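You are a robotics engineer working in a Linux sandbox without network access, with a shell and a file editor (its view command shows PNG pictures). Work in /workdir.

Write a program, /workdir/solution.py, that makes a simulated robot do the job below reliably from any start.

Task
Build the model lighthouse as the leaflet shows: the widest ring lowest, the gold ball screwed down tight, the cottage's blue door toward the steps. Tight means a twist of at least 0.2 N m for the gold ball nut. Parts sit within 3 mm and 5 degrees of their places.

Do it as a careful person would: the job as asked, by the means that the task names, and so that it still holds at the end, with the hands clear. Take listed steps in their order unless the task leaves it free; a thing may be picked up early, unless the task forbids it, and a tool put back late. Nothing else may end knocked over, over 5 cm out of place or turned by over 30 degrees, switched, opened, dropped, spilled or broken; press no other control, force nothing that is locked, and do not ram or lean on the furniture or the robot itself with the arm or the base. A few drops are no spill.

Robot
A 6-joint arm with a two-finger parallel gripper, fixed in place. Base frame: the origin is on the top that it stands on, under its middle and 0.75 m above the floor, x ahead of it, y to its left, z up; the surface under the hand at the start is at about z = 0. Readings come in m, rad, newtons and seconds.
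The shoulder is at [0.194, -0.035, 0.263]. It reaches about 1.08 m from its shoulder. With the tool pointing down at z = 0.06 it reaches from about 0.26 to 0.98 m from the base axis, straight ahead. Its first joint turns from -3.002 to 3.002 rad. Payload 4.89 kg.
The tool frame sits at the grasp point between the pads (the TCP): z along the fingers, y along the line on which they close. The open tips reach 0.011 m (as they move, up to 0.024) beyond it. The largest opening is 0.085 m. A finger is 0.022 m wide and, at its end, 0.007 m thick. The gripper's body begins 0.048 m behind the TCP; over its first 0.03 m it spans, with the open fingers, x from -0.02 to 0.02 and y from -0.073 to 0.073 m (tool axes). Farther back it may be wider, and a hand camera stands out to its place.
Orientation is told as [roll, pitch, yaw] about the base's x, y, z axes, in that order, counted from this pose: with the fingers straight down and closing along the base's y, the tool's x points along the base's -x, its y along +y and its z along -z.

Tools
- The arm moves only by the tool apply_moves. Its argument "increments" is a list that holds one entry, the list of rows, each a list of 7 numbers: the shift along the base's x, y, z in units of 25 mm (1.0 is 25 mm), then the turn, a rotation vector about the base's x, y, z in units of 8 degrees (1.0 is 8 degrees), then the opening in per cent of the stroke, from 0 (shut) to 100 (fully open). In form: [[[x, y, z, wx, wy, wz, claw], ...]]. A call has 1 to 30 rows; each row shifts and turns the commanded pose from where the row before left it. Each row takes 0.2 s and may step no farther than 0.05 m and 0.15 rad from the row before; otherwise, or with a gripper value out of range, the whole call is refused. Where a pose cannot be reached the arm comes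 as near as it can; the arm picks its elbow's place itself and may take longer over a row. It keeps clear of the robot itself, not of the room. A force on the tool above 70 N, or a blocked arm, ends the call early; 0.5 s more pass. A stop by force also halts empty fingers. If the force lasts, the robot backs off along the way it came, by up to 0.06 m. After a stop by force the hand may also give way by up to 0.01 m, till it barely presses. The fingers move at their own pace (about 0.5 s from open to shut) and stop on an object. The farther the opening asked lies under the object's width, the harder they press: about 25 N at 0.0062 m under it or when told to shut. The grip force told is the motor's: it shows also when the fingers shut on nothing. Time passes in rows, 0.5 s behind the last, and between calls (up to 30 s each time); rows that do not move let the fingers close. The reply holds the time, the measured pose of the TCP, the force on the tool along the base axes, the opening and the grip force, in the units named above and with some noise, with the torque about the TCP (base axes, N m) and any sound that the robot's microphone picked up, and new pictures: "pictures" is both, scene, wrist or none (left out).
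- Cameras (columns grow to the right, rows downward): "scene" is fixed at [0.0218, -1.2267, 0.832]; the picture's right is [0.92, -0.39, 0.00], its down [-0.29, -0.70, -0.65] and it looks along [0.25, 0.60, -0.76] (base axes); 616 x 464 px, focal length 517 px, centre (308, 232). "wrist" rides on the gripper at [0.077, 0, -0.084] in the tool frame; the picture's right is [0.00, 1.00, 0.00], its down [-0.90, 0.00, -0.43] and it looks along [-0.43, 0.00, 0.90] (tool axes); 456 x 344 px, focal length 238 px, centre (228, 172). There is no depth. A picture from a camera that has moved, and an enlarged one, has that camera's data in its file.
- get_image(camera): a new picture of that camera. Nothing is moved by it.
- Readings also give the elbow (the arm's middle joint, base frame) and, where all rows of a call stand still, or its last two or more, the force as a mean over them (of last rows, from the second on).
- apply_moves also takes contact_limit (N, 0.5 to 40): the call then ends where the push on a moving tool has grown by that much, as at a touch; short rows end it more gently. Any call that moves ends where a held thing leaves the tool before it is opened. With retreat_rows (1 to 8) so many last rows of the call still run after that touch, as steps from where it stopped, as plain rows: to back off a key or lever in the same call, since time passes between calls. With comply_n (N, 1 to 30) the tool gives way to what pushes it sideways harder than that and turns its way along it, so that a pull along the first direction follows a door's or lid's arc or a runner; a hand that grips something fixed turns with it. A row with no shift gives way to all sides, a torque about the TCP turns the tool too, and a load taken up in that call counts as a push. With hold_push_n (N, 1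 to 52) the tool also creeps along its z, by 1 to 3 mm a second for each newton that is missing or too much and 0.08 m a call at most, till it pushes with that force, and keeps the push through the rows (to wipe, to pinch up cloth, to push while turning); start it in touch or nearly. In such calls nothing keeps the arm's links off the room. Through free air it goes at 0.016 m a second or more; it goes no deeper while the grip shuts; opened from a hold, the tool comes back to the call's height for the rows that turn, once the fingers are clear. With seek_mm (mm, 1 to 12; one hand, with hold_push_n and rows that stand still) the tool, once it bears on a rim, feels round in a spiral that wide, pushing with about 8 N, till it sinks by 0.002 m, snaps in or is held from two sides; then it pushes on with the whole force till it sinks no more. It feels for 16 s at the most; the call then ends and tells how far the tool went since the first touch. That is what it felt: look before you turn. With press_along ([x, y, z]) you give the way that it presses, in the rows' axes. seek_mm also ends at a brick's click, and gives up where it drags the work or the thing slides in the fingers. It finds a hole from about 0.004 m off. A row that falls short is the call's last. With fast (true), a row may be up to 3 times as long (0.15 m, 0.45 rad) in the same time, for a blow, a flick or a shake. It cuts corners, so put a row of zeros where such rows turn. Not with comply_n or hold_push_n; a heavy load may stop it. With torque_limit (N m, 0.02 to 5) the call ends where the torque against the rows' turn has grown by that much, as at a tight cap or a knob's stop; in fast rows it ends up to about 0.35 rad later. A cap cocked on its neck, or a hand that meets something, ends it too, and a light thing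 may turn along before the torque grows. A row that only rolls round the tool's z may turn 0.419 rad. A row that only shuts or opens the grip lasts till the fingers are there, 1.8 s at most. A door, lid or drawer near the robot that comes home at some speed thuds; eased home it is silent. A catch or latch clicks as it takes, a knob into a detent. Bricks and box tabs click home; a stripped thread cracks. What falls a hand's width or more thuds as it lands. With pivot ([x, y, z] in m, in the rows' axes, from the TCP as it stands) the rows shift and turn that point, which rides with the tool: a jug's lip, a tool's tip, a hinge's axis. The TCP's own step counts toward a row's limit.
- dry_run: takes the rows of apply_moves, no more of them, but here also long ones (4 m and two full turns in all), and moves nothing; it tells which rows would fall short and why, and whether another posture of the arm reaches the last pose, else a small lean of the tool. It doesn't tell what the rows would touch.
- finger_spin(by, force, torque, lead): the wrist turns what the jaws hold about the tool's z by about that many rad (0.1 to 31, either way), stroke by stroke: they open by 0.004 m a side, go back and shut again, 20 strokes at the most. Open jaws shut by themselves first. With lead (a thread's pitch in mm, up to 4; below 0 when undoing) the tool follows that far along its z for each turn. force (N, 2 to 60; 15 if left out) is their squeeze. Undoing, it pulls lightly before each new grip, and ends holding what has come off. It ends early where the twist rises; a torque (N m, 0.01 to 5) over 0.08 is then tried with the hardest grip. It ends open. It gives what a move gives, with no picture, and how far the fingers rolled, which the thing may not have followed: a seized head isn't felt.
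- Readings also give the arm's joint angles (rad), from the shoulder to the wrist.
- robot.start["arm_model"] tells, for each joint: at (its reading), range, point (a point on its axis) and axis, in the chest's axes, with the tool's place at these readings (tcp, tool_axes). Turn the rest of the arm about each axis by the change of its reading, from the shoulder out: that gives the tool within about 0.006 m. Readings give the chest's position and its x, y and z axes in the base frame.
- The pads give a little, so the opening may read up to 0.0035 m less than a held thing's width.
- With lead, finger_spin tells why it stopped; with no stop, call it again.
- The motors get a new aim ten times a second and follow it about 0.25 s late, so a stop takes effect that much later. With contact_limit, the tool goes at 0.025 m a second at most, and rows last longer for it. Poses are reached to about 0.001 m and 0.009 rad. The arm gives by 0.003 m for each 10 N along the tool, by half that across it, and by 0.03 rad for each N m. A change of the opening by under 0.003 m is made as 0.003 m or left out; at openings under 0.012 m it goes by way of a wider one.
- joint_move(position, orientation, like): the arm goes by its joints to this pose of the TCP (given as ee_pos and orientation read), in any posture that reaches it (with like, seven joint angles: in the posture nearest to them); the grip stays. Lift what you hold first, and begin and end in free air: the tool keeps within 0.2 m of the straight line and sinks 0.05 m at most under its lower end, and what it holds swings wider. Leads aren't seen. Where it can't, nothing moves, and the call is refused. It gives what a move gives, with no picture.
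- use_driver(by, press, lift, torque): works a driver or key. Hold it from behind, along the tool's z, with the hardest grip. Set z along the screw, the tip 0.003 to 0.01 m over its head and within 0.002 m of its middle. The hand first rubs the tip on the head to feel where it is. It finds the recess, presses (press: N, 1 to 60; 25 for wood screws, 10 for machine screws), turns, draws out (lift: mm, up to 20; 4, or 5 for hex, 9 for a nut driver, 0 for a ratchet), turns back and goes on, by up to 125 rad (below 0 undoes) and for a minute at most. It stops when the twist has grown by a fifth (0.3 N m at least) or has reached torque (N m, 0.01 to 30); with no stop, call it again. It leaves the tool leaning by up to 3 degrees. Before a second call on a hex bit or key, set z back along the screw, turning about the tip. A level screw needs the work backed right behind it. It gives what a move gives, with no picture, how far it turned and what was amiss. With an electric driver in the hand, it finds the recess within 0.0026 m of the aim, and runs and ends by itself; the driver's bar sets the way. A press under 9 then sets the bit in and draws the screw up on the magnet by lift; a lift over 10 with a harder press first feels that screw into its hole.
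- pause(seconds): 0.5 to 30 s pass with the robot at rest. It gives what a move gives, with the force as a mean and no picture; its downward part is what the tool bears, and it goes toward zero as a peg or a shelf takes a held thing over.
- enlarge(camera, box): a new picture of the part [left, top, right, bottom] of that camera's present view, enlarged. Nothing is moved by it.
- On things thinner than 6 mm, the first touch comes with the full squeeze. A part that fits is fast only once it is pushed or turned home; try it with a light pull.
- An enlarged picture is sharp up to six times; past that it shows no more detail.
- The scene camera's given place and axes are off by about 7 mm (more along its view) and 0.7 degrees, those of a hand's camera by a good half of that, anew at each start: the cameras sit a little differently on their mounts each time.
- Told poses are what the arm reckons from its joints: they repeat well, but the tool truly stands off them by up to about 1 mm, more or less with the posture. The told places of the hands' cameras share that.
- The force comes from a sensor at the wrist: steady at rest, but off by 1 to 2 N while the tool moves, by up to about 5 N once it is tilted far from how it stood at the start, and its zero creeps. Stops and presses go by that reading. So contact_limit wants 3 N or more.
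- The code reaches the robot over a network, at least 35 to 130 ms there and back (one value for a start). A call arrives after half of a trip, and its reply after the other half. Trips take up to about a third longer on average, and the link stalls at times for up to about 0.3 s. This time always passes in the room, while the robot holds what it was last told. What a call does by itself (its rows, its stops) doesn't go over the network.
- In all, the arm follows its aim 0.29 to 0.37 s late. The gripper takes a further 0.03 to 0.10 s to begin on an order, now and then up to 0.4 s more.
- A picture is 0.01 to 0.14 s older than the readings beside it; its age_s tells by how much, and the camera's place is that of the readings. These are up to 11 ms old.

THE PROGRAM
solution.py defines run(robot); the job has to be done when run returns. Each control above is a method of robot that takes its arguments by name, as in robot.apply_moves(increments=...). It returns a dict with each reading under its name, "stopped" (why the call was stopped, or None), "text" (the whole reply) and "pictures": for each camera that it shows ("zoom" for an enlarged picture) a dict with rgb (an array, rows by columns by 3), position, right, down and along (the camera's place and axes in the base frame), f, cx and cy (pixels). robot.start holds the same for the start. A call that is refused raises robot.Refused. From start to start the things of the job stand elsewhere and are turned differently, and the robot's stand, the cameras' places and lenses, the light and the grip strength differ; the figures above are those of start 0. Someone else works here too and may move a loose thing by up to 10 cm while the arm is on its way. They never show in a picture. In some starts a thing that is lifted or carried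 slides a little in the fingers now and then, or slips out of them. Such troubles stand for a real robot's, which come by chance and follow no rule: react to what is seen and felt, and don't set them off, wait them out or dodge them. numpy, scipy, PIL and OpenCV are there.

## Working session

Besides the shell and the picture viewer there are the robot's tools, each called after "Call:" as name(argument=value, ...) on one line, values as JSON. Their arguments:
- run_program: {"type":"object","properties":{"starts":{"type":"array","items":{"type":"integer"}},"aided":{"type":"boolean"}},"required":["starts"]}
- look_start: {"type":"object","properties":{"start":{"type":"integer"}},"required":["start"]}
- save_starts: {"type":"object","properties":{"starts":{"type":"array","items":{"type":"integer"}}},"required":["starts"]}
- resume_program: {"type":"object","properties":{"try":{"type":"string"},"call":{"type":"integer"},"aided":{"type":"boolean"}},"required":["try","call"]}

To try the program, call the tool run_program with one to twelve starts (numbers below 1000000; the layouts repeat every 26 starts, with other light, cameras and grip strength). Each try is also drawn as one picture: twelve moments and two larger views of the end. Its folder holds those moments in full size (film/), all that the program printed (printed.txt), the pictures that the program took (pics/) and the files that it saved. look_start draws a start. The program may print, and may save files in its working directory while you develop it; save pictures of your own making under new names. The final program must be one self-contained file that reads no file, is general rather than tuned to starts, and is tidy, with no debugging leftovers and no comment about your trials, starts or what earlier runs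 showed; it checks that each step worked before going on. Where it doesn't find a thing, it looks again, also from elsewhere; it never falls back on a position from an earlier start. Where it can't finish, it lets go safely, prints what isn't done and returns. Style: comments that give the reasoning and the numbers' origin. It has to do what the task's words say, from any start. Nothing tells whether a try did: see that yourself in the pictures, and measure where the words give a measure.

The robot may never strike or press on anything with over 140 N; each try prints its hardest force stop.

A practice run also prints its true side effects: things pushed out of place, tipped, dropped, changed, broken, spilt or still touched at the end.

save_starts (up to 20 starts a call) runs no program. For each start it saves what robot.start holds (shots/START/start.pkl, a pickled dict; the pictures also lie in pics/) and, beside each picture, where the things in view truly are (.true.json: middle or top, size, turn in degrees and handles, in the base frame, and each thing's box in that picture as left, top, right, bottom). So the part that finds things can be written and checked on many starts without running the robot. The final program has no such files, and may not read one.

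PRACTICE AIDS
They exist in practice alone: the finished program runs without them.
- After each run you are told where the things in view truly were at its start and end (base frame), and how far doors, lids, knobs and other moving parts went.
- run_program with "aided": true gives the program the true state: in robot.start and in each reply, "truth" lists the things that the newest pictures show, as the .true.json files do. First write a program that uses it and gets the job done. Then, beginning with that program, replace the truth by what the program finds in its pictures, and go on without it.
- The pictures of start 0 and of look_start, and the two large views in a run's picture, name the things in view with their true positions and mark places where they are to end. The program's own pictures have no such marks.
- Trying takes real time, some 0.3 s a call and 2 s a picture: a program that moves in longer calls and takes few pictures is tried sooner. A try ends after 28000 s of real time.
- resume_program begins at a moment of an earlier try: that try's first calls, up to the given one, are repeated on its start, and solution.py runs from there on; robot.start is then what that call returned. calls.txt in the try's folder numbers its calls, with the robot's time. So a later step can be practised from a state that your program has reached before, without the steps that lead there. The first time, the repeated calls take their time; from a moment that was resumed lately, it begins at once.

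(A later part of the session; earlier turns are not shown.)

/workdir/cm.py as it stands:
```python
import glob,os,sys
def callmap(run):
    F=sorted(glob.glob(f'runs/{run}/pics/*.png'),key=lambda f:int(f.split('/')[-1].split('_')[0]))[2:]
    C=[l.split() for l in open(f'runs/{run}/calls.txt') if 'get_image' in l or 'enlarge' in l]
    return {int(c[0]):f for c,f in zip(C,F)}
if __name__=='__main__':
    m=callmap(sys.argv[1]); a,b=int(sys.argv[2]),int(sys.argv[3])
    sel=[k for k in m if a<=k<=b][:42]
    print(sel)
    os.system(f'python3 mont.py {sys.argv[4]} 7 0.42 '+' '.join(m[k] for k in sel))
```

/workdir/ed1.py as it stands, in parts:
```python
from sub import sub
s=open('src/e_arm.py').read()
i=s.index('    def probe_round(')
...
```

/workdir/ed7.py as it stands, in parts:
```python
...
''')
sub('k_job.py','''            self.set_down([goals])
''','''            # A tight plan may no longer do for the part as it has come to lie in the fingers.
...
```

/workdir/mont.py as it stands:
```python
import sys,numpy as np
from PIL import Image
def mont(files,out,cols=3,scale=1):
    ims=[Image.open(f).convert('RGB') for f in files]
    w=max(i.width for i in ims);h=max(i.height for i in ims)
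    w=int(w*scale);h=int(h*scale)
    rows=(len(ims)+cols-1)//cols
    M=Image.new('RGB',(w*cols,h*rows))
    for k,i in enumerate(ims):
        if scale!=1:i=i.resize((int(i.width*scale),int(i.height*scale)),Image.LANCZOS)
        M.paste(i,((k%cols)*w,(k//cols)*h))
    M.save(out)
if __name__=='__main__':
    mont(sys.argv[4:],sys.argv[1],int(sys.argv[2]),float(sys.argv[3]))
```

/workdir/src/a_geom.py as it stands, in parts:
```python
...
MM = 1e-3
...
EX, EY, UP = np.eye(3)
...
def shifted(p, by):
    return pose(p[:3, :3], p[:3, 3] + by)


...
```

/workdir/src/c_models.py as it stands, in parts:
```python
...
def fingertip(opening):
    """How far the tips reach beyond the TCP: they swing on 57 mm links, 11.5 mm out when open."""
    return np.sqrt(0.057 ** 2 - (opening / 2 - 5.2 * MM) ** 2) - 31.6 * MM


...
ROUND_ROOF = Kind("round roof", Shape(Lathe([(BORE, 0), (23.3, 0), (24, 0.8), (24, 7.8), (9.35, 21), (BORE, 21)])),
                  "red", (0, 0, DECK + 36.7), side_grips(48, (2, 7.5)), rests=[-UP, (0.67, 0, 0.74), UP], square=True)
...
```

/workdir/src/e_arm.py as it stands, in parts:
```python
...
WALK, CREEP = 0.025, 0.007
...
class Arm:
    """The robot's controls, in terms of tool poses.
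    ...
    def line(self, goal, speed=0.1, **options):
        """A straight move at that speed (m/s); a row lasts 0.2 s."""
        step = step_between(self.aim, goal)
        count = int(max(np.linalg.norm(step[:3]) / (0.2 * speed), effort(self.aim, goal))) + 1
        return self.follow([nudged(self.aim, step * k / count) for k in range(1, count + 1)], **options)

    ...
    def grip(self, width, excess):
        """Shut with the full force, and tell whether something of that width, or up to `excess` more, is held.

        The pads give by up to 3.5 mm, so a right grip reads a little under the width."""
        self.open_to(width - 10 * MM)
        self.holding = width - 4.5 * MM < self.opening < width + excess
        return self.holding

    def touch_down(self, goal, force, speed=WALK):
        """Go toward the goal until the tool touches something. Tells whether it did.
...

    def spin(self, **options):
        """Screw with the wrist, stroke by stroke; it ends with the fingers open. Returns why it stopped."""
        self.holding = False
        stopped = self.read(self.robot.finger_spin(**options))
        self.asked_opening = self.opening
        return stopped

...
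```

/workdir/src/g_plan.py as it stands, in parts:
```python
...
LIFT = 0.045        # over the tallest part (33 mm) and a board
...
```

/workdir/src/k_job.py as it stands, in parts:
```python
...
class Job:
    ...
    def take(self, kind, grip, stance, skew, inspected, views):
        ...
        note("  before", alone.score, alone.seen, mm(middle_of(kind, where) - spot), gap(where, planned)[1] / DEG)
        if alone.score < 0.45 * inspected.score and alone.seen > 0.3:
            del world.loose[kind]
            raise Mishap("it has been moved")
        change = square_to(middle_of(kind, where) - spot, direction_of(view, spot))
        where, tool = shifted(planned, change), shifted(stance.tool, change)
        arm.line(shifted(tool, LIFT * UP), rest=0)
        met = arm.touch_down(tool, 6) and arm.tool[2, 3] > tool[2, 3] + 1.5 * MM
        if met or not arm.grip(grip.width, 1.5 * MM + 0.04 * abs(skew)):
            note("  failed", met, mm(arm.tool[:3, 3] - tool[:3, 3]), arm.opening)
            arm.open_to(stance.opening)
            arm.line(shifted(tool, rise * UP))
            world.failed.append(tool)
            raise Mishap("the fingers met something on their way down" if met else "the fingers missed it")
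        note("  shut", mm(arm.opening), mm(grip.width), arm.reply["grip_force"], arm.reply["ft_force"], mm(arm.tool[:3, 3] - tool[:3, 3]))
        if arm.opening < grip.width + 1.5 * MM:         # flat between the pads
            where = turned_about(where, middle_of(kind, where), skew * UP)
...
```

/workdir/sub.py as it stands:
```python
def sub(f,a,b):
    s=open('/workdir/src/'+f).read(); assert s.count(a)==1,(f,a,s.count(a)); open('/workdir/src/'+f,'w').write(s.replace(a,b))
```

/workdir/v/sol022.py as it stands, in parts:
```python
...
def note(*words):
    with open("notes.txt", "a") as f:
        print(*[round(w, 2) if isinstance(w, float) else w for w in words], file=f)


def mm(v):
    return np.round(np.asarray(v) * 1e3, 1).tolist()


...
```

View /workdir/v/m.png

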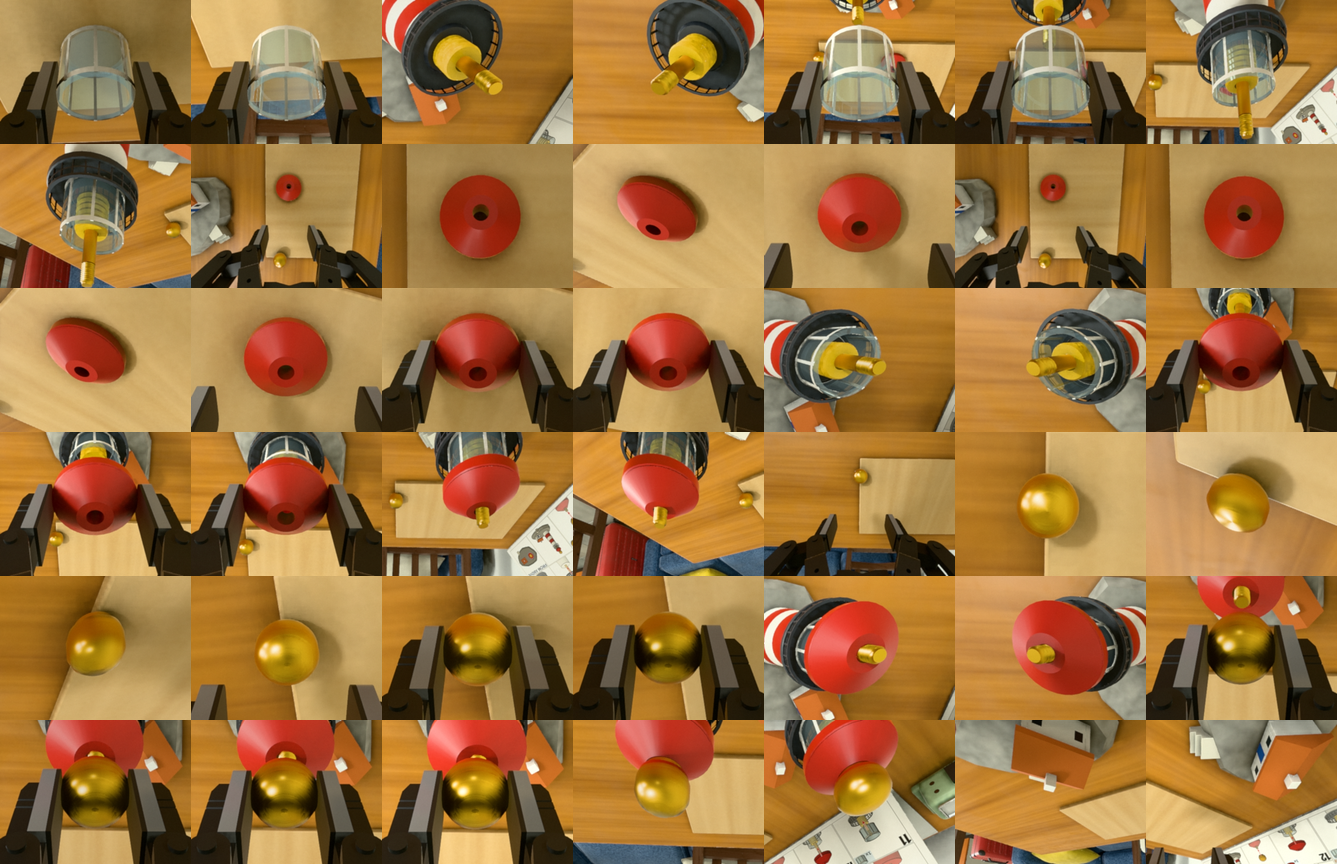

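```bash
cd /workdir && cat src/g_plan.py | sed -n 1,153p; grep -n "class Hand" -A48 src/*.py | cut -d- -f3- | cut -c1-150; cat > solution.py <<'E'
def run(robot):
    print(robot.start["text"])
E
```

```text
# ----------------------------------------------------------------------------
# Choosing a grip that suits both the place where a part lies and where it goes
# ----------------------------------------------------------------------------

LIFT = 0.045        # over the tallest part (33 mm) and a board
OVERHEAD = 0.03     # a part is carried in this far above what guides it
BACK_OFF = 0.05
# Poses are good to about 1 mm, so a grip should have that much room. Failing that the fingers may
# seem to graze something by as much, as they only get there slowly and stop at a touch.
ROOMY, GRAZING = 0.9 * MM, -MM


def entry_of(kind):
    """How far above its seat a part first meets what guides it: the plinth, the walls or the rod."""
    return {COTTAGE: 7 * MM, COTTAGE_ROOF: 6 * MM}.get(kind, ROD_TOP * MM - kind.seat[2, 3])


def sliding_from(kind):
    """Below this height over its seat a part has nothing more to catch on, being past the rod's
    shoulder, 14 mm under its end, by more than the arm gives. The wide glass is not guided by the rod."""
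    return 0 if kind is GLASS else max(entry_of(kind) - 20 * MM, -6 * MM)


def leeway_of(kind):
    """A part that seems to stand less than this above its seat is down.

    Seated parts seem to stand 1 mm high, the glass 1.5 mm. Caught, the nut stands 4 mm higher on the rod's
    end, the glass as much on the gallery's boss, and the others 6 mm or more."""
    return {NUT: 2.4, GLASS: 3.6}.get(kind, 3.5) * MM


def discomfort(joints):
    """Prefers a bent elbow, and a wrist that is neither folded nor near the end of its roll."""
    elbow, twist, roll = joints[..., 2], joints[..., 4], np.abs(joints[..., 5])
    return (3 * np.maximum(0.6 - elbow, 0) + 0.3 * np.abs(twist - np.pi / 2)
            + 0.15 * roll + 1.5 * np.maximum(roll - 2.4, 0))


class Stance:
    """A tool pose at which the fingers shut or open, and the opening that there is room for."""

    def __init__(self, cost, tool=None, opening=None):
        self.cost, self.tool, self.opening = cost, tool, opening


def best_stance(world, tools, width, rise, hulls, needed, limit=np.inf, leaving=False):
    """The best of these tool poses, each with the upright way of height `rise` above it and the `needed` room."""
    best = Stance(limit)
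    tools = tools[tools[:, 2, 2] < 0.1]
    above = tools.copy()
    above[:, 2, 3] += rise
    joints, joints_above = joints_for(tools), joints_for(above)
    usable = world.allows(tools) & world.allows(above) & (np.abs(joints - joints_above).max(1) < 1.5)
    backed = tools @ pose(None, -BACK_OFF * leaving * UP)
    usable &= joints_for(backed)[:, 2] > 0
    tools, backed = tools[usable], backed[usable]
    costs = np.maximum(discomfort(joints), discomfort(joints_above))[usable]
    if not len(tools) or costs.min() >= limit:
        return best

    def tightness(room):
        """Up to 4 mm, more room is better."""
        return np.where(room < needed, np.inf, 0.12 * np.maximum(4 - room / MM, 0) ** 2)

    least = costs + tightness(world.rough_room(tools, width, hulls))
    for k in np.argsort(least):
        if least[k] >= best.cost:
            break
        way = [shifted(tools[k], h * UP) for h in np.r_[0, np.arange(15 * MM, rise, 0.04), rise]]
        way += [backed[k]] * leaving
        shut = world.room(tools[k], width, hulls)
        for play, price in ((6 * MM, 0), (2.5 * MM, 0.8)):
            room = shut
            for tool in way:
                if costs[k] + price + tightness(room) < best.cost:
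                    room = min(room, world.room(tool, width + 2 * play, hulls))
            if costs[k] + price + tightness(room) < best.cost:
                best = Stance(costs[k] + price + float(tightness(room)), tools[k], width + 2 * play)
    return best


def plan_move(world, kind, goals, rise, grips, needed, skew):
    """The best (grip, stance for taking) by which the part can go to one of the goals, or None.

    With `skew` the hand stands turned by that much about the upright, and twists the part square as it shuts."""
    hulls, where = world.hulls(without=[kind]), world.loose[kind]
    sources = turned_about(where, middle_of(kind, where), skew * UP) @ kind.alike
    best, lowest = None, 9.0        # dearer than this, a move is too doubtful to try
    for grip in grips:
        if grip.flaw >= lowest:
            break
        # The fingers close nearly level, so that neither has to get under the part.
        takes, puts = (tools[np.abs(tools[:, 2, 1]) < slope] for tools, slope in
                       ((sources @ grip.tool, 0.55), (goals @ grip.tool, 0.1)))
        width = grip.width + 4 * PAD_HALF_WIDTH * abs(np.sin(skew))
        take = best_stance(world, takes, width, LIFT, hulls, needed, lowest - grip.flaw)
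        if take.tool is not None and take.opening <= STROKE:
            put = best_stance(world, puts, grip.width, rise, hulls, needed, lowest - grip.flaw - take.cost, True)
            if put.tool is not None:
                best, lowest = (grip, take), grip.flaw + take.cost + put.cost
    return best


def free_spots(world, kind, near):
    """Up to four bare places in easy reach, on the table or a board; roomy and near ones first."""
    spots = np.array([SHOULDER * [1, 1, 0] + r * level(a) for r in np.arange(0.42, 0.78, 0.02)
                      for a in np.arange(-np.pi, np.pi, 0.04)])
    # The hand has to get there straight from above, and where the part lies now it is evidently not handy.
    tools = np.array([pose(pointing(heading(spot - SHOULDER)), spot + 0.02 * UP) for spot in spots])
    usable = world.allows(tools) & (joints_for(tools)[:, 0] > JOINT_LOW[0] + 0.1) & (world.beyond_border(spots) < -0.04)
    usable &= np.linalg.norm(spots - near, axis=1) > 0.05
    room = np.full(len(spots), 0.14)
    for where in world.boards:
        outside = beyond_board(where, spots)
        spots[outside < 0, 2] = BOARD_TOP
        usable &= np.abs(outside) > kind.shape.radius + 0.01
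    for hull in world.hulls(without=[BOARD, kind]):
        room = np.minimum(room, hull.distance(spots + 4 * MM * UP))
    usable &= room > kind.shape.radius + 0.03
    out = []
    for k in np.argsort(np.linalg.norm(spots - near, axis=1) - 6 * room):
        if usable[k] and all(np.linalg.norm(spots[k] - other) > 0.1 for other in out):
            out.append(spots[k])
    return out[:4]


def resting_poses(kind, rest, spot):
    """All the ways in which the part can lie on that side at the spot."""
    spins = ALL_ROUND[:1] if kind.round and abs(rest[2]) > 0.99 else ALL_ROUND[::2]
    return np.array([kind.resting(spin[:3, :3] @ swing(rest, -UP), spot, spot[2]) @ alike
                     for spin in spins for alike in kind.alike])


def self_righting(kind, tip):
    """The directions (own frame) that may point down if the part is tipped so far and is to sink upright.

    It has to be 10 degrees short of its balance; then its middle would stand higher still 20 degrees on."""
    def down(side, tilt):
        return np.sin(tilt) * side - np.cos(tilt) * UP

    corners = kind.shape.outer - kind.shape.middle
    return [down(side, tip) for side in ((EX,) if kind.round else (EX, -EX, EY, -EY))
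            if (corners @ down(side, tip + 20 * DEG)).max() > (corners @ down(side, tip)).max()]


def settled(kind, where):
    """Where a part comes to lie once it is let go. A tipped one sinks upright about its lowest point."""
    if tilt_of(kind, where) > 55 * DEG:
        return where
    corners = apply(where, kind.shape.outer)
    return turned_about(where, corners[corners[:, 2].argmin()], rotvec_of(swing(where[:3, 2] * where[2, 2], UP)))
src/c_models.py:25:class Hand:
    """The gripper and its camera at one opening, in the tool's frame."""

    def __init__(self, opening):
        y, tip = opening / 2 / MM, fingertip(opening) / MM
        fingers, body = [], []
        for s in (-1, 1):
            pad = (s * y, s * (y + 6.5))
            fingers += [box((-11, 11), pad, (tip - 37.5, tip - 2.5)) + box((-8.5, 8.5), pad, (tip,)),
                        box((-7.5, 7.5), (s * y, s * (y + 13)), (tip - 40, tip - 6))]
            body += [box((-19.5, 19.5), (s * (y + 3), s * (y + 19)), (tip - 37,))
                     + box((-13.5, 13.5), (s * (y + 31),), (tip - 45, tip - 57))
                     + box((-19.5, 19.5), (s * 12, s * 68), (-72, -90))]
        body += [box((-20, 20), (-22, 22), (-48,)) + box((-30, 30), (-41, 41), (-82, -98)),
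                 [r * level(a) + z * UP for a in np.arange(12) * np.pi / 6 for r, z in ((39, -92), (46, -200))],
                 box((-54, -31), (-17, 17), (-119, -81)),
                 [(x, s, z) for s in (-13, 13) for x, z in ((69, -90), (87, -81), (97, -104), (76, -114))],
                 [(x, s, z) for s in (-7, 7) for x, z in ((35, -112), (70, -98), (76, -112), (37, -126))]]
        blocks = [Block(corners) for corners in fingers + body]
        self.hulls = [block.hull() for block in blocks]
        # Points 5 mm apart cannot straddle the 8 mm rod. The body keeps 3 mm more room than the fingers.
        skins = [block.skin(5 * MM) for block in blocks]
        points = np.vstack(skins)
        spare = np.repeat([0] * len(fingers) + [3 * MM] * len(body), [len(skin) for skin in skins])
        keep = np.unique(np.round(points / (5 * MM)), axis=0, return_index=True)[1]
        keep = keep[np.min([hull.distance(points[keep]) for hull in self.hulls], axis=0) > -MM]
        corners = np.vstack([block.corners for block in blocks])
        corner_spare = np.repeat([0] * len(fingers) + [3 * MM] * len(body), [len(b.corners) for b in blocks])
        self.fine = np.c_[np.vstack([points[keep], corners]), np.r_[spare[keep], corner_spare]]
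        # For a quick first sifting: the corners, and the middle plane that the rod would cross.
        middle = keep[(np.abs(points[keep, 1]) < 2.5 * MM) & (points[keep, 2] > -0.125)]
        self.rough = np.c_[np.vstack([points[middle], corners]), np.r_[spare[middle], corner_spare]]


@functools.lru_cache(None)
def _hand(millimetres):
    return Hand(millimetres * MM)


def hand(opening):
    return _hand(int(round(min(opening, STROKE) / MM)))


HAND_CORNERS = np.array([(*p, 1) for p in hand(STROKE).rough[ConvexHull(hand(STROKE).rough[:, :3]).vertices, :3]])


class Grip:
    """Where the tool stands in a part's frame, the part's width there, and how poor the hold is."""
```

Call:
resume_program(try="044_start1056", call=388)

```text
start 1056: the program ran to its end; ended at 796 s after 0 calls; force stops 1, the hardest at 70 N; side effects: lh roof is still touched; picture: runs/045_start1056/film.png
truly, at the start (base frame, m): grey model rock middle [0.237, -0.639, 0.112], turned -58.0 degrees; widest white tower ring middle [0.42, -0.242, 0.02], turned 53.0 degrees; wide red tower ring middle [0.157, -0.417, 0.019], turned 100.0 degrees; middle white tower ring middle [0.384, -0.38, 0.021], turned -90.0 degrees; narrow red tower ring middle [0.299, -0.292, 0.021], turned -90.0 degrees; narrowest white tower ring middle [0.198, -0.342, 0.021], turned -131.0 degrees; gallery middle [0.299, -0.38, 0.016], turned -90.0 degrees; yellow lens middle [0.217, -0.821, 0.02], turned -123.0 degrees; lantern glass middle [0.239, -0.925, 0.024], turned -94.0 degrees; round red roof middle [0.309, -0.845, 0.019], turned 116.0 degrees; white cottage middle [0.382, -0.841, 0.023], turned 1.0 degrees; cottage roof middle [0.424, -0.914, 0.025], turned 103.0 degrees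; gold ball nut middle [0.168, -0.833, 0.02], turned -150.0 degrees; desk fan plug middle [0.688, -0.17, 0.15], turned -90.0 degrees; mosquito mat heater plug middle [0.688, -0.4, 0.15], turned -90.0 degrees; desk fan vanes middle [0.445, 0.01, 0.265], turned to 0.0 degrees (shut 0.0, open 180.0)
truly, at the end (base frame, m): grey model rock middle [0.237, -0.639, 0.112], turned -58.0 degrees; gallery middle [0.228, -0.593, 0.162], turned -109.0 degrees; lantern glass middle [0.228, -0.593, 0.175], turned -88.0 degrees; round red roof middle [0.31, -0.845, 0.019], turned 113.0 degrees; white cottage middle [0.278, -0.671, 0.039], turned -58.0 degrees; cottage roof middle [0.278, -0.671, 0.065], turned -58.0 degrees; gold ball nut middle [0.168, -0.833, 0.02], turned -150.0 degrees; lighthouse parts board middle [0.298, -0.89, 0.004], turned -89.0 degrees; lighthouse leaflet middle [0.57, -0.835, 0.133], turned -90.0 degrees; mosquito heater switch middle [0.51, -0.56, 0.025], turned to -7.0 degrees (shut -7.0, open 7.0); mosquito mat heater middle [0.558, -0.57, 0.028], turned -90.0 degrees
truly, parts that move: desk fan vanes turns from 0 (shut) to 180 (open) degrees: 0 at the start, 0 to 0 on the way, 0 at the end; mosquito heater switch turns from -7 (shut) to 7 (open) degrees: -7 at the start, -7 to -7 on the way, -7 at the end; desk fan speed dial turns from 0 (shut) to 120 (open) degrees: 0 at the start, 0 to 0 on the way, 0 at the end
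time: 796.5
ee_pos: [0.3097, -0.8449, 0.0386]
orientation: [0.002, -0.004, -1.548]
ft_force: [0.6, -0.9, 5.7]
mean force: [-1.19, 3.38, 9.73]
wrist_torque: [-0.05, -0.06, -0.01]
opening: 0.0411
grip_force: 2.3
joint angles: [-1.436, 1.222, 0.0, 0.682, 1.909, 1.569, 0.112]
elbow: [0.12, -0.395, 0.4089]
joints allow a turn about the tool's z of: [2.793, -3.142]
chest position: [-0.0001, 0.0002, 0.2631]
chest axes: [[1.0, 0.0, 0.0], [0.0, 1.0, -0.0001], [0.0, 0.0001, 1.0]]
stops so far: 1, the hardest at 70 N
stopped in row 1: the force on the tool passed its limit at 70 N (the readings are from after the stop); the commanded pose is now the measured one
```

```bash
cd /workdir && sed -n 1,24p src/c_models.py; sed -n 72,215p src/c_models.py; cat > solution.py <<'E'
def run(robot):
    print(robot.start["text"][:200], robot.start["stopped"])
    r = robot.start
    claw = r["opening"] / 0.085 * 100
    r = robot.apply_moves(increments=[[[0, 0, -0.02, 0, 0, 0, claw]] * 20], contact_limit=5)
    print(r["ee_pos"], r["ft_force"], r["opening"], r["stopped"])
E
```

```text
# ----------------------------------------------------------------------------
# The hand and the kit. Sizes are in mm, measured from close pictures; a part's
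# origin is the middle of its underside.
# ----------------------------------------------------------------------------

STROKE = 0.085
CAMERA_AT = np.array([0.077, 0.0, -0.084])
CAMERA_AXES = np.array([[0, 1, 0], unit([-0.90, 0, -0.43]), unit([-0.43, 0, 0.90])]).T
DOWNWARD = np.diag([-1.0, 1.0, -1.0])       # the tool's axes at orientation [0, 0, 0]
PAD_HALF_WIDTH = 11 * MM


def fingertip(opening):
    """How far the tips reach beyond the TCP: they swing on 57 mm links, 11.5 mm out when open."""
    return np.sqrt(0.057 ** 2 - (opening / 2 - 5.2 * MM) ** 2) - 31.6 * MM


def pointing(azimuth, lean=0.0):
    """The tool's axes with its camera looking toward `azimuth`. Leaning lowers the camera."""
    return turn(azimuth * UP) @ turn(-lean * EY) @ DOWNWARD


    """Where the tool stands in a part's frame, the part's width there, and how poor the hold is."""

    def __init__(self, tool, width, flaw):
        self.tool, self.width, self.flaw = tool, width, flaw


def side_grips(width, band, azimuths=(0,), leans=(0, 15, 25, 35, 42, 50, 65, 90, 115, 135), aslant=0.5):
    """Grips across a part, whose sides can be held between the two heights of `band` (mm).

    The pads meet the part along an upright line; the more of it they cover (up to 14 mm), and
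    the nearer it runs to their middle, the firmer the hold. `aslant` is the flaw of a radian of lean."""
    low, high = np.array(band) * MM
    line = np.linspace(low, high, 40)
    wanted = min(14 * MM, high - low)
    tip, grips = fingertip(width * MM), []
    for lean in np.unique(np.r_[leans, np.negative(leans)]) * DEG:
        rot = pointing(0, lean)
        for across, height in itertools.product((0, -5 * MM, 5 * MM), np.arange(low - 6 * MM, high + 4 * MM, 2 * MM)):
            tool = pose(rot, height * UP - rot @ [across, 0, tip - 9 * MM * np.sin(lean) ** 2])
            x, _, z = apply(inverse(tool), line[:, None] * UP).T
            covered = (high - low) * np.mean((np.abs(x) < PAD_HALF_WIDTH - MM) & (z < tip - 0.5 * MM))
            if covered > 0.5 * wanted:
                flaw = 3 * max(1 - covered / wanted, 0) + 60 * abs(across) + aslant * abs(lean)
                grips += [Grip(pose(turn(a * DEG * UP)) @ tool, width * MM, flaw) for a in azimuths]
    return grips


def weak(grips, flaw):
    return [Grip(grip.tool, grip.width, grip.flaw + flaw) for grip in grips]


def chimney_grips(roof):
    """Grips by the chimney, with the tips 1 mm clear of the roof. They keep the arm higher than any other."""
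    tips = np.vstack([hand(opening).fine[:, :3] for opening in (8 * MM, 20 * MM)])
    return [grip for grip in side_grips(8, (23, 33), (0, 90), (0, 15, 20, 25, 35))
            if roof.hull().distance(apply(grip.tool, tips)).min() > MM]


def end_grips(height):
    """The grip by both ends, which only serves to move a lying part out of a corner."""
    rot = np.c_[EY, UP, EX]
    return [Grip(pose(rot, height * MM / 2 * UP - (fingertip(height * MM) - 6 * MM) * EX), height * MM, 3.0)]


class Kind:
    """One piece of the kit.

    seat: where it belongs in the rock's frame (mm). alike: turns that leave it as it was.
    rests: the directions (own frame) that can point down when it lies on the table, upright first.
    sure: the share of its edges that a true match shows at the least; less on dark, clear or shiny things.
    square: whether it has to be held straight from above while it is fitted."""

    def __init__(self, name, shape, colour, seat=(0, 0, 0), grips=(), alike=None, rests=(-UP,), sure=0.58,
                 square=False):
        self.name, self.shape, self.colour, self.sure = name, shape, colour, sure
        self.seat = pose(None, np.array(seat) * MM)
        self.grips = sorted(grips, key=lambda grip: grip.flaw)
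        self.fitting_grips = [grip for grip in self.grips if not square or grip.tool[2, 2] < -0.999]
        self.alike = np.array(ALL_ROUND if alike is None else alike)
        self.round = len(self.alike) >= len(ALL_ROUND)
        self.rests = unit(rests)
        self.height = self.shape.outer[:, 2].max()

    def resting(self, rot, spot, floor=0.0):
        """The pose, turned so, with its middle over the spot and its lowest point on the floor."""
        at = np.r_[spot[:2], 0] - rot @ self.shape.middle
        at[2] = floor - (self.shape.outer @ rot[2]).min()
        return pose(rot, at)

    def __str__(self):
        return self.name


def middle_of(kind, where):
    return apply(where, kind.shape.middle)


def tilt_of(kind, where):
    """How far the part is from standing upright."""
    return float(np.arccos(min((where @ kind.alike)[:, 2, 2].max(), 1)))


ALL_ROUND = [pose(turn(a * UP)) for a in np.arange(24) * 15 * DEG]
HALF_ROUND = ALL_ROUND[::12]
BORE = 4.5
ROCK_TOP, ROD_TOP, RING_HEIGHT = 24, 223, 26
DECK = ROCK_TOP + 5 * RING_HEIGHT           # where the gallery stands
PLINTH_AT = (95, -0.6)


def ring_kind(k, name, colour):
    """The tower tapers by 2.3 mm in radius from ring to ring."""
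    foot, top = 30.05 - 2.3 * k, 27.45 - 2.3 * k
    shape = Shape(Lathe([(BORE, 0), (foot - 0.7, 0), (foot, 0.8), (top, RING_HEIGHT), (BORE, RING_HEIGHT)]))
    return Kind(name, shape, colour, (0, 0, ROCK_TOP + k * RING_HEIGHT), side_grips(2 * foot - 1, (2, 25)),
                rests=[-UP, (1, 0, 0.1), UP])


def cottage_shape():
    walls = [box((-26, 26), (15, 19), (0, 30)), box((-26, 26), (-19, -15), (0, 30)),
             box((22, 26), (-19, 19), (0, 30)), box((-26, -22), (-19, 19), (0, 30))]
    edges = [side for x, y in ((26, 19), (22, 15)) for z in (0, 30)
             for side in loop([(x, y, z), (-x, y, z), (-x, -y, z), (x, -y, z)])]
    edges += [((x, y, 0), (x, y, 30)) for x in (-26, 26) for y in (-19, 19)]
    return Shape(*[Block(wall, shown=lambda a, b: False) for wall in walls], Lines(edges))


def either_way_up(height):
    return ALL_ROUND + [pose(turn(np.pi * EY), height * MM * UP) @ spin for spin in ALL_ROUND]


RINGS = [ring_kind(k, name + " ring", name.split()[1]) for k, name in enumerate(
    ["widest white", "wide red", "middle white", "narrow red", "narrowest white"])]
COTTAGE = Kind("cottage", cottage_shape(), "white", (*PLINTH_AT, ROCK_TOP),
               side_grips(38, (2, 29), (0, 180)) + side_grips(52, (2, 29), (90, 270)),
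               ALL_ROUND[:1], [-UP, EY, -EY, EX, -EX, UP])
GABLED = Block(box((-29, 29), (-22, 22), (6, 11)) + box((-29, 29), (0,), (25,)))
COTTAGE_ROOF = Kind("cottage roof",
                    Shape(GABLED, Block(box((-4, 4), (-4, 4), (20, 33))), Block(box((-21, 21), (-14, 14), (0, 6.5)))),
                    "brick", (*PLINTH_AT, ROCK_TOP + 24),
                    # Its flat gables hold firmly; held by its sharp eaves or its chimney it can pivot.
                    side_grips(58, (7, 20), (90,)) + weak(side_grips(44, (6, 11), leans=(0, 15, 25, 65, 90)), 1)
                    + weak(chimney_grips(GABLED), 1.5),
                    HALF_ROUND, [-UP, EX, (0, 0.77, 0.63)], sure=0.5)
GALLERY = Kind("gallery",
               Shape(Lathe([(BORE, 0), (27.5, 0), (28.5, 1.2), (28.5, 4.1), (15.2, 4.1), (13.65, 8), (BORE, 8)]),
                     Lathe([(26.7, 13.8), (28.5, 13.8), (28.5, 15.2), (26.7, 15.2)])),
               "dark", (0, 0, DECK), side_grips(57, (2, 15), aslant=2), rests=[-UP, EX, UP], sure=0.38)
LENS = Kind("lens", Shape(Lathe([(BORE, 0), (9.4, 0), (10.2, 2), (10.2, 22), (9.4, 24), (BORE, 24)], step=1.2 * MM)),
            "yellow", (0, 0, DECK + 9), side_grips(20.4, (2, 23)) + end_grips(24),
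            either_way_up(24), [-UP, EX], sure=0.5)
GLASS = Kind("lantern glass", Shape(Lathe([(16, 0), (18.9, 0), (18.9, 3), (18.9, 29), (18.9, 32), (16, 32)])),
             "glass", (0, 0, DECK + 5), side_grips(37.8, (2, 31)), either_way_up(32), [-UP, EX], sure=0.42)
# Held aslant by its low rim, the round roof would roll in the fingers as it meets the rod.
ROUND_ROOF = Kind("round roof", Shape(Lathe([(BORE, 0), (23.3, 0), (24, 0.8), (24, 7.8), (9.35, 21), (BORE, 21)])),
                  "red", (0, 0, DECK + 36.7), side_grips(48, (2, 7.5)), rests=[-UP, (0.67, 0, 0.74), UP], square=True)
# The wrist can only screw the nut if it turns about the nut's axis.
NUT = Kind("gold ball nut",
           Shape(Lathe([(0, 20), (4, 12), (4, 0), (9, 0), (9, 2.7), (11.2, 3.5), (13, 7.9), (13, 14.5),
                        (11.3, 18.2), (7.7, 21.1), (0, 23)], crease=55 * DEG, step=1.2 * MM)),
           "gold", (0, 0, DECK + 57.7), side_grips(26, (7, 15.5)) + end_grips(23),
           rests=[(np.sin(a), 0, -np.cos(a)) for a in np.array([0, 60, 87, 116, 148]) * DEG],
           sure=0.45, square=True)
```

Call:
resume_program(try="044_start1056", call=387)

```text
start 1056: the program ran to its end; ended at 800 s after 1 calls; force stops 0; side effects: lh board right is still touched; picture: runs/046_start1056/film.png
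truly, at the start (base frame, m): grey model rock middle [0.237, -0.639, 0.112], turned -58.0 degrees; widest white tower ring middle [0.42, -0.242, 0.02], turned 53.0 degrees; wide red tower ring middle [0.157, -0.417, 0.019], turned 100.0 degrees; middle white tower ring middle [0.384, -0.38, 0.021], turned -90.0 degrees; narrow red tower ring middle [0.299, -0.292, 0.021], turned -90.0 degrees; narrowest white tower ring middle [0.198, -0.342, 0.021], turned -131.0 degrees; gallery middle [0.299, -0.38, 0.016], turned -90.0 degrees; yellow lens middle [0.217, -0.821, 0.02], turned -123.0 degrees; lantern glass middle [0.239, -0.925, 0.024], turned -94.0 degrees; round red roof middle [0.309, -0.845, 0.019], turned 116.0 degrees; white cottage middle [0.382, -0.841, 0.023], turned 1.0 degrees; cottage roof middle [0.424, -0.914, 0.025], turned 103.0 degrees; gold ball nut middle [0.168, -0.833, 0.02], turned -150.0 degrees; desk fan plug middle [0.688, -0.17, 0.15], turned -90.0 degrees; mosquito mat heater plug middle [0.688, -0.4, 0.15], turned -90.0 degrees; desk fan vanes middle [0.445, 0.01, 0.265], turned to 0.0 degrees (shut 0.0, open 180.0)
truly, at the end (base frame, m): grey model rock middle [0.237, -0.639, 0.112], turned -58.0 degrees; gallery middle [0.228, -0.593, 0.162], turned -109.0 degrees; yellow lens middle [0.227, -0.593, 0.175], turned -110.0 degrees; lantern glass middle [0.228, -0.593, 0.175], turned -88.0 degrees; round red roof middle [0.309, -0.845, 0.018], turned 116.0 degrees; white cottage middle [0.278, -0.671, 0.039], turned -58.0 degrees; cottage roof middle [0.278, -0.671, 0.065], turned -58.0 degrees; gold ball nut middle [0.168, -0.833, 0.019], turned -150.0 degrees; lighthouse parts board middle [0.298, -0.89, 0.004], turned -89.0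 degrees; lighthouse leaflet middle [0.57, -0.835, 0.133], turned -90.0 degrees; mosquito heater switch middle [0.51, -0.56, 0.025], turned to -7.0 degrees (shut -7.0, open 7.0); mosquito mat heater middle [0.558, -0.57, 0.028], turned -90.0 degrees
truly, parts that move: desk fan vanes turns from 0 (shut) to 180 (open) degrees: 0 at the start, 0 to 0 on the way, 0 at the end; mosquito heater switch turns from -7 (shut) to 7 (open) degrees: -7 at the start, -7 to -7 on the way, -7 at the end; desk fan speed dial turns from 0 (shut) to 120 (open) degrees: 0 at the start, 0 to 0 on the way, 0 at the end
time: 795.6
ee_pos: [0.3096, -0.8443, 0.0341]
orientation: [0.0, -0.002, -1.55]
ft_force: [0.3, 0.1, 0.4]
wrist_torque: [-0.01, 0.04, -0.02]
opening: 0.0601
grip_force: 0.0
joint angles: [-1.436, 1.22 None
[0.3101, -0.8444, 0.0258] [0.5, 1.2, 4.0] 0.0601 None
```

```bash
cd /workdir && grep -n "CREEP *[,=]" src/e_arm.py | head -3; python3 - <<'E'
from sub import sub
sub('e_arm.py','''    def spin(self, **options):''','''    def reach_low(self, width):
        """Feel for the floor with the open fingertips, and stand so that they just clear it once shut to that width."""
        highest = self.aim
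        self.touch_down(shifted(highest, -11 * MM * UP), 4, CREEP)
        height = self.tool[2, 3] + fingertip(width) - fingertip(self.opening) + 1.5 * MM
        note("  low", mm(self.tool[2, 3] - highest[2, 3]), self.reply["ft_force"], mm(height - highest[2, 3]))
        self.line(shifted(highest, min(height - highest[2, 3], 0) * UP))

    def spin(self, **options):''')
sub('k_job.py','''        if met or not arm.grip(''','''        if kind is ROUND_ROOF and grip in kind.fitting_grips and not met:
            arm.reach_low(grip.width)       # pads that catch only the top of its rim ride up the cone, and jam
        if met or not arm.grip(''')
E
python3 final.py
python3 - <<'E'
from cm import callmap
import os
for run in ('044_start1058','044_start1065'):
    C=[l.split() for l in open(f'runs/{run}/calls.txt')]
    s=''.join(c[3][0] for c in C); M=callmap(run)
    import re
    for m in re.finditer('aaea{5,7}g',s):
        a=m.start()+3; print(run,a,[(c[0],c[1]) for c in C[a-1:m.end()]])
        K=sorted(M); i=K.index(a); open('v/l.txt','a').write(' '.join(M[k] for k in K[i-2:i+5])+' ')
E
python3 mont.py v/m.png 7 0.42 $(cat v/l.txt); rm v/l.txt
```

```text
16:WALK, CREEP = 0.025, 0.007
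190:                self.line(shifted(over, -7 * MM * UP), CREEP, contact_limit=6)
unused in edges {'eye'}
unused in skin {'step'}
unused attrs set()
unused globals [] []
2429 lines; long: []
044_start1058 344 [('344', '765.0'), ('345', '766.3'), ('346', '769.1'), ('347', '770.3'), ('348', '771.5'), ('349', '773.0'), ('350', '774.9'), ('351', '775.0')]
044_start1065 396 [('396', '936.5'), ('397', '937.6'), ('398', '940.5'), ('399', '941.6'), ('400', '942.8'), ('401', '944.3'), ('402', '946.5'), ('403', '946.5')]
```

View /workdir/v/m.png

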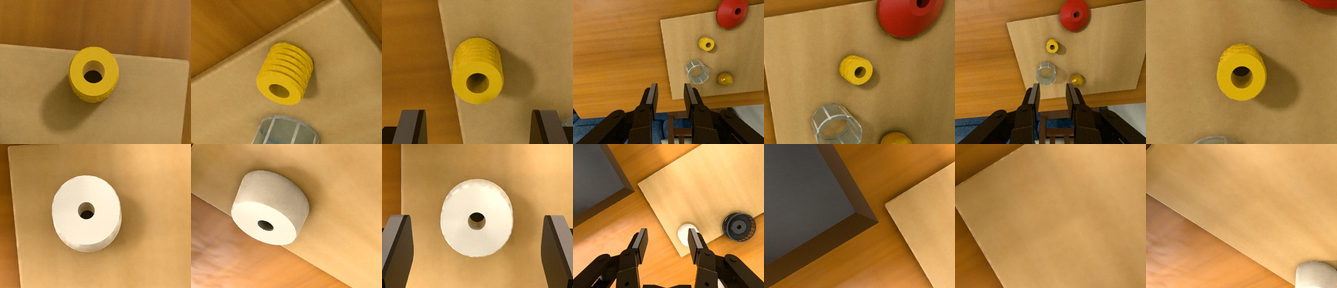

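```bash
cd /workdir && cp solution.py final_v6.py && cat >> solution.py <<'E'


def run(robot):
    arm = Arm(robot)
    line = arm.line
    def logged(*a, **k):
        out = line(*a, **k)
        print(np.round(arm.tool[:3, 3] * 1e3, 1), arm.reply["ft_force"], bool(out))
        return out
    arm.line = logged
    arm.reach_low(0.048)
    print(arm.grip(0.048, 1.5 * MM), arm.opening, arm.reply["ft_force"], arm.reply["stopped"], arm.tool[2, 3])
    arm.line(shifted(arm.aim, LIFT * UP))
    print(arm.opening)
E
```

```text
(no output)
```

Call:
resume_program(try="044_start1056", call=387)

```text
start 1056: the program ran to its end; ended at 803 s after 5 calls; force stops 0; side effects: lh roof is still touched; picture: runs/047_start1056/film.png
truly, at the start (base frame, m): grey model rock middle [0.237, -0.639, 0.112], turned -58.0 degrees; widest white tower ring middle [0.42, -0.242, 0.02], turned 53.0 degrees; wide red tower ring middle [0.157, -0.417, 0.019], turned 100.0 degrees; middle white tower ring middle [0.384, -0.38, 0.021], turned -90.0 degrees; narrow red tower ring middle [0.299, -0.292, 0.021], turned -90.0 degrees; narrowest white tower ring middle [0.198, -0.342, 0.021], turned -131.0 degrees; gallery middle [0.299, -0.38, 0.016], turned -90.0 degrees; yellow lens middle [0.217, -0.821, 0.02], turned -123.0 degrees; lantern glass middle [0.239, -0.925, 0.024], turned -94.0 degrees; round red roof middle [0.309, -0.845, 0.019], turned 116.0 degrees; white cottage middle [0.382, -0.841, 0.023], turned 1.0 degrees; cottage roof middle [0.424, -0.914, 0.025], turned 103.0 degrees; gold ball nut middle [0.168, -0.833, 0.02], turned -150.0 degrees; desk fan plug middle [0.688, -0.17, 0.15], turned -90.0 degrees; mosquito mat heater plug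 middle [0.688, -0.4, 0.15], turned -90.0 degrees; desk fan vanes middle [0.445, 0.01, 0.265], turned to 0.0 degrees (shut 0.0, open 180.0)
truly, at the end (base frame, m): grey model rock middle [0.237, -0.639, 0.112], turned -58.0 degrees; widest white tower ring middle [0.227, -0.593, 0.037], turned -61.0 degrees; round red roof middle [0.31, -0.845, 0.063], turned 115.0 degrees; white cottage middle [0.278, -0.671, 0.039], turned -58.0 degrees; cottage roof middle [0.278, -0.671, 0.065], turned -58.0 degrees; gold ball nut middle [0.168, -0.833, 0.02], turned -150.0 degrees; lighthouse parts board middle [0.298, -0.89, 0.004], turned -89.0 degrees; lighthouse leaflet middle [0.57, -0.835, 0.133], turned -90.0 degrees; mosquito mat heater middle [0.558, -0.57, 0.028], turned -90.0 degrees
truly, parts that move: desk fan vanes turns from 0 (shut) to 180 (open) degrees: 0 at the start, 0 to 0 on the way, 0 at the end
[ 309.9 -844.4   25.9] [0.6, -0.1, 0.9] True
[ 309.9 -844.4   25.9] [0.2, -0.1, 1.2] True
[ 309.8 -844.2   30. ] [0.5, 0.1, -0.4] False
True 0.0476 [0.6, -0.1, 0.4] None 0.0302
[ 310.  -844.3   74.6] [0.5, 0.3, -0.5] False
0.0476
```

```bash
cd /workdir && python3 final.py && cmp solution.py final_v6.py && grep -c "note(" solution.py; grep -n "open(\|import " solution.py | head -20
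```

```text
unused in edges {'eye'}
unused in skin {'step'}
unused attrs set()
unused globals [] []
2429 lines; long: []
0
16:import contextlib
17:import functools
18:import itertools
20:import cv2
21:import numpy as np
22:from scipy.spatial import ConvexHull
23:from scipy.spatial.transform import Rotation
```

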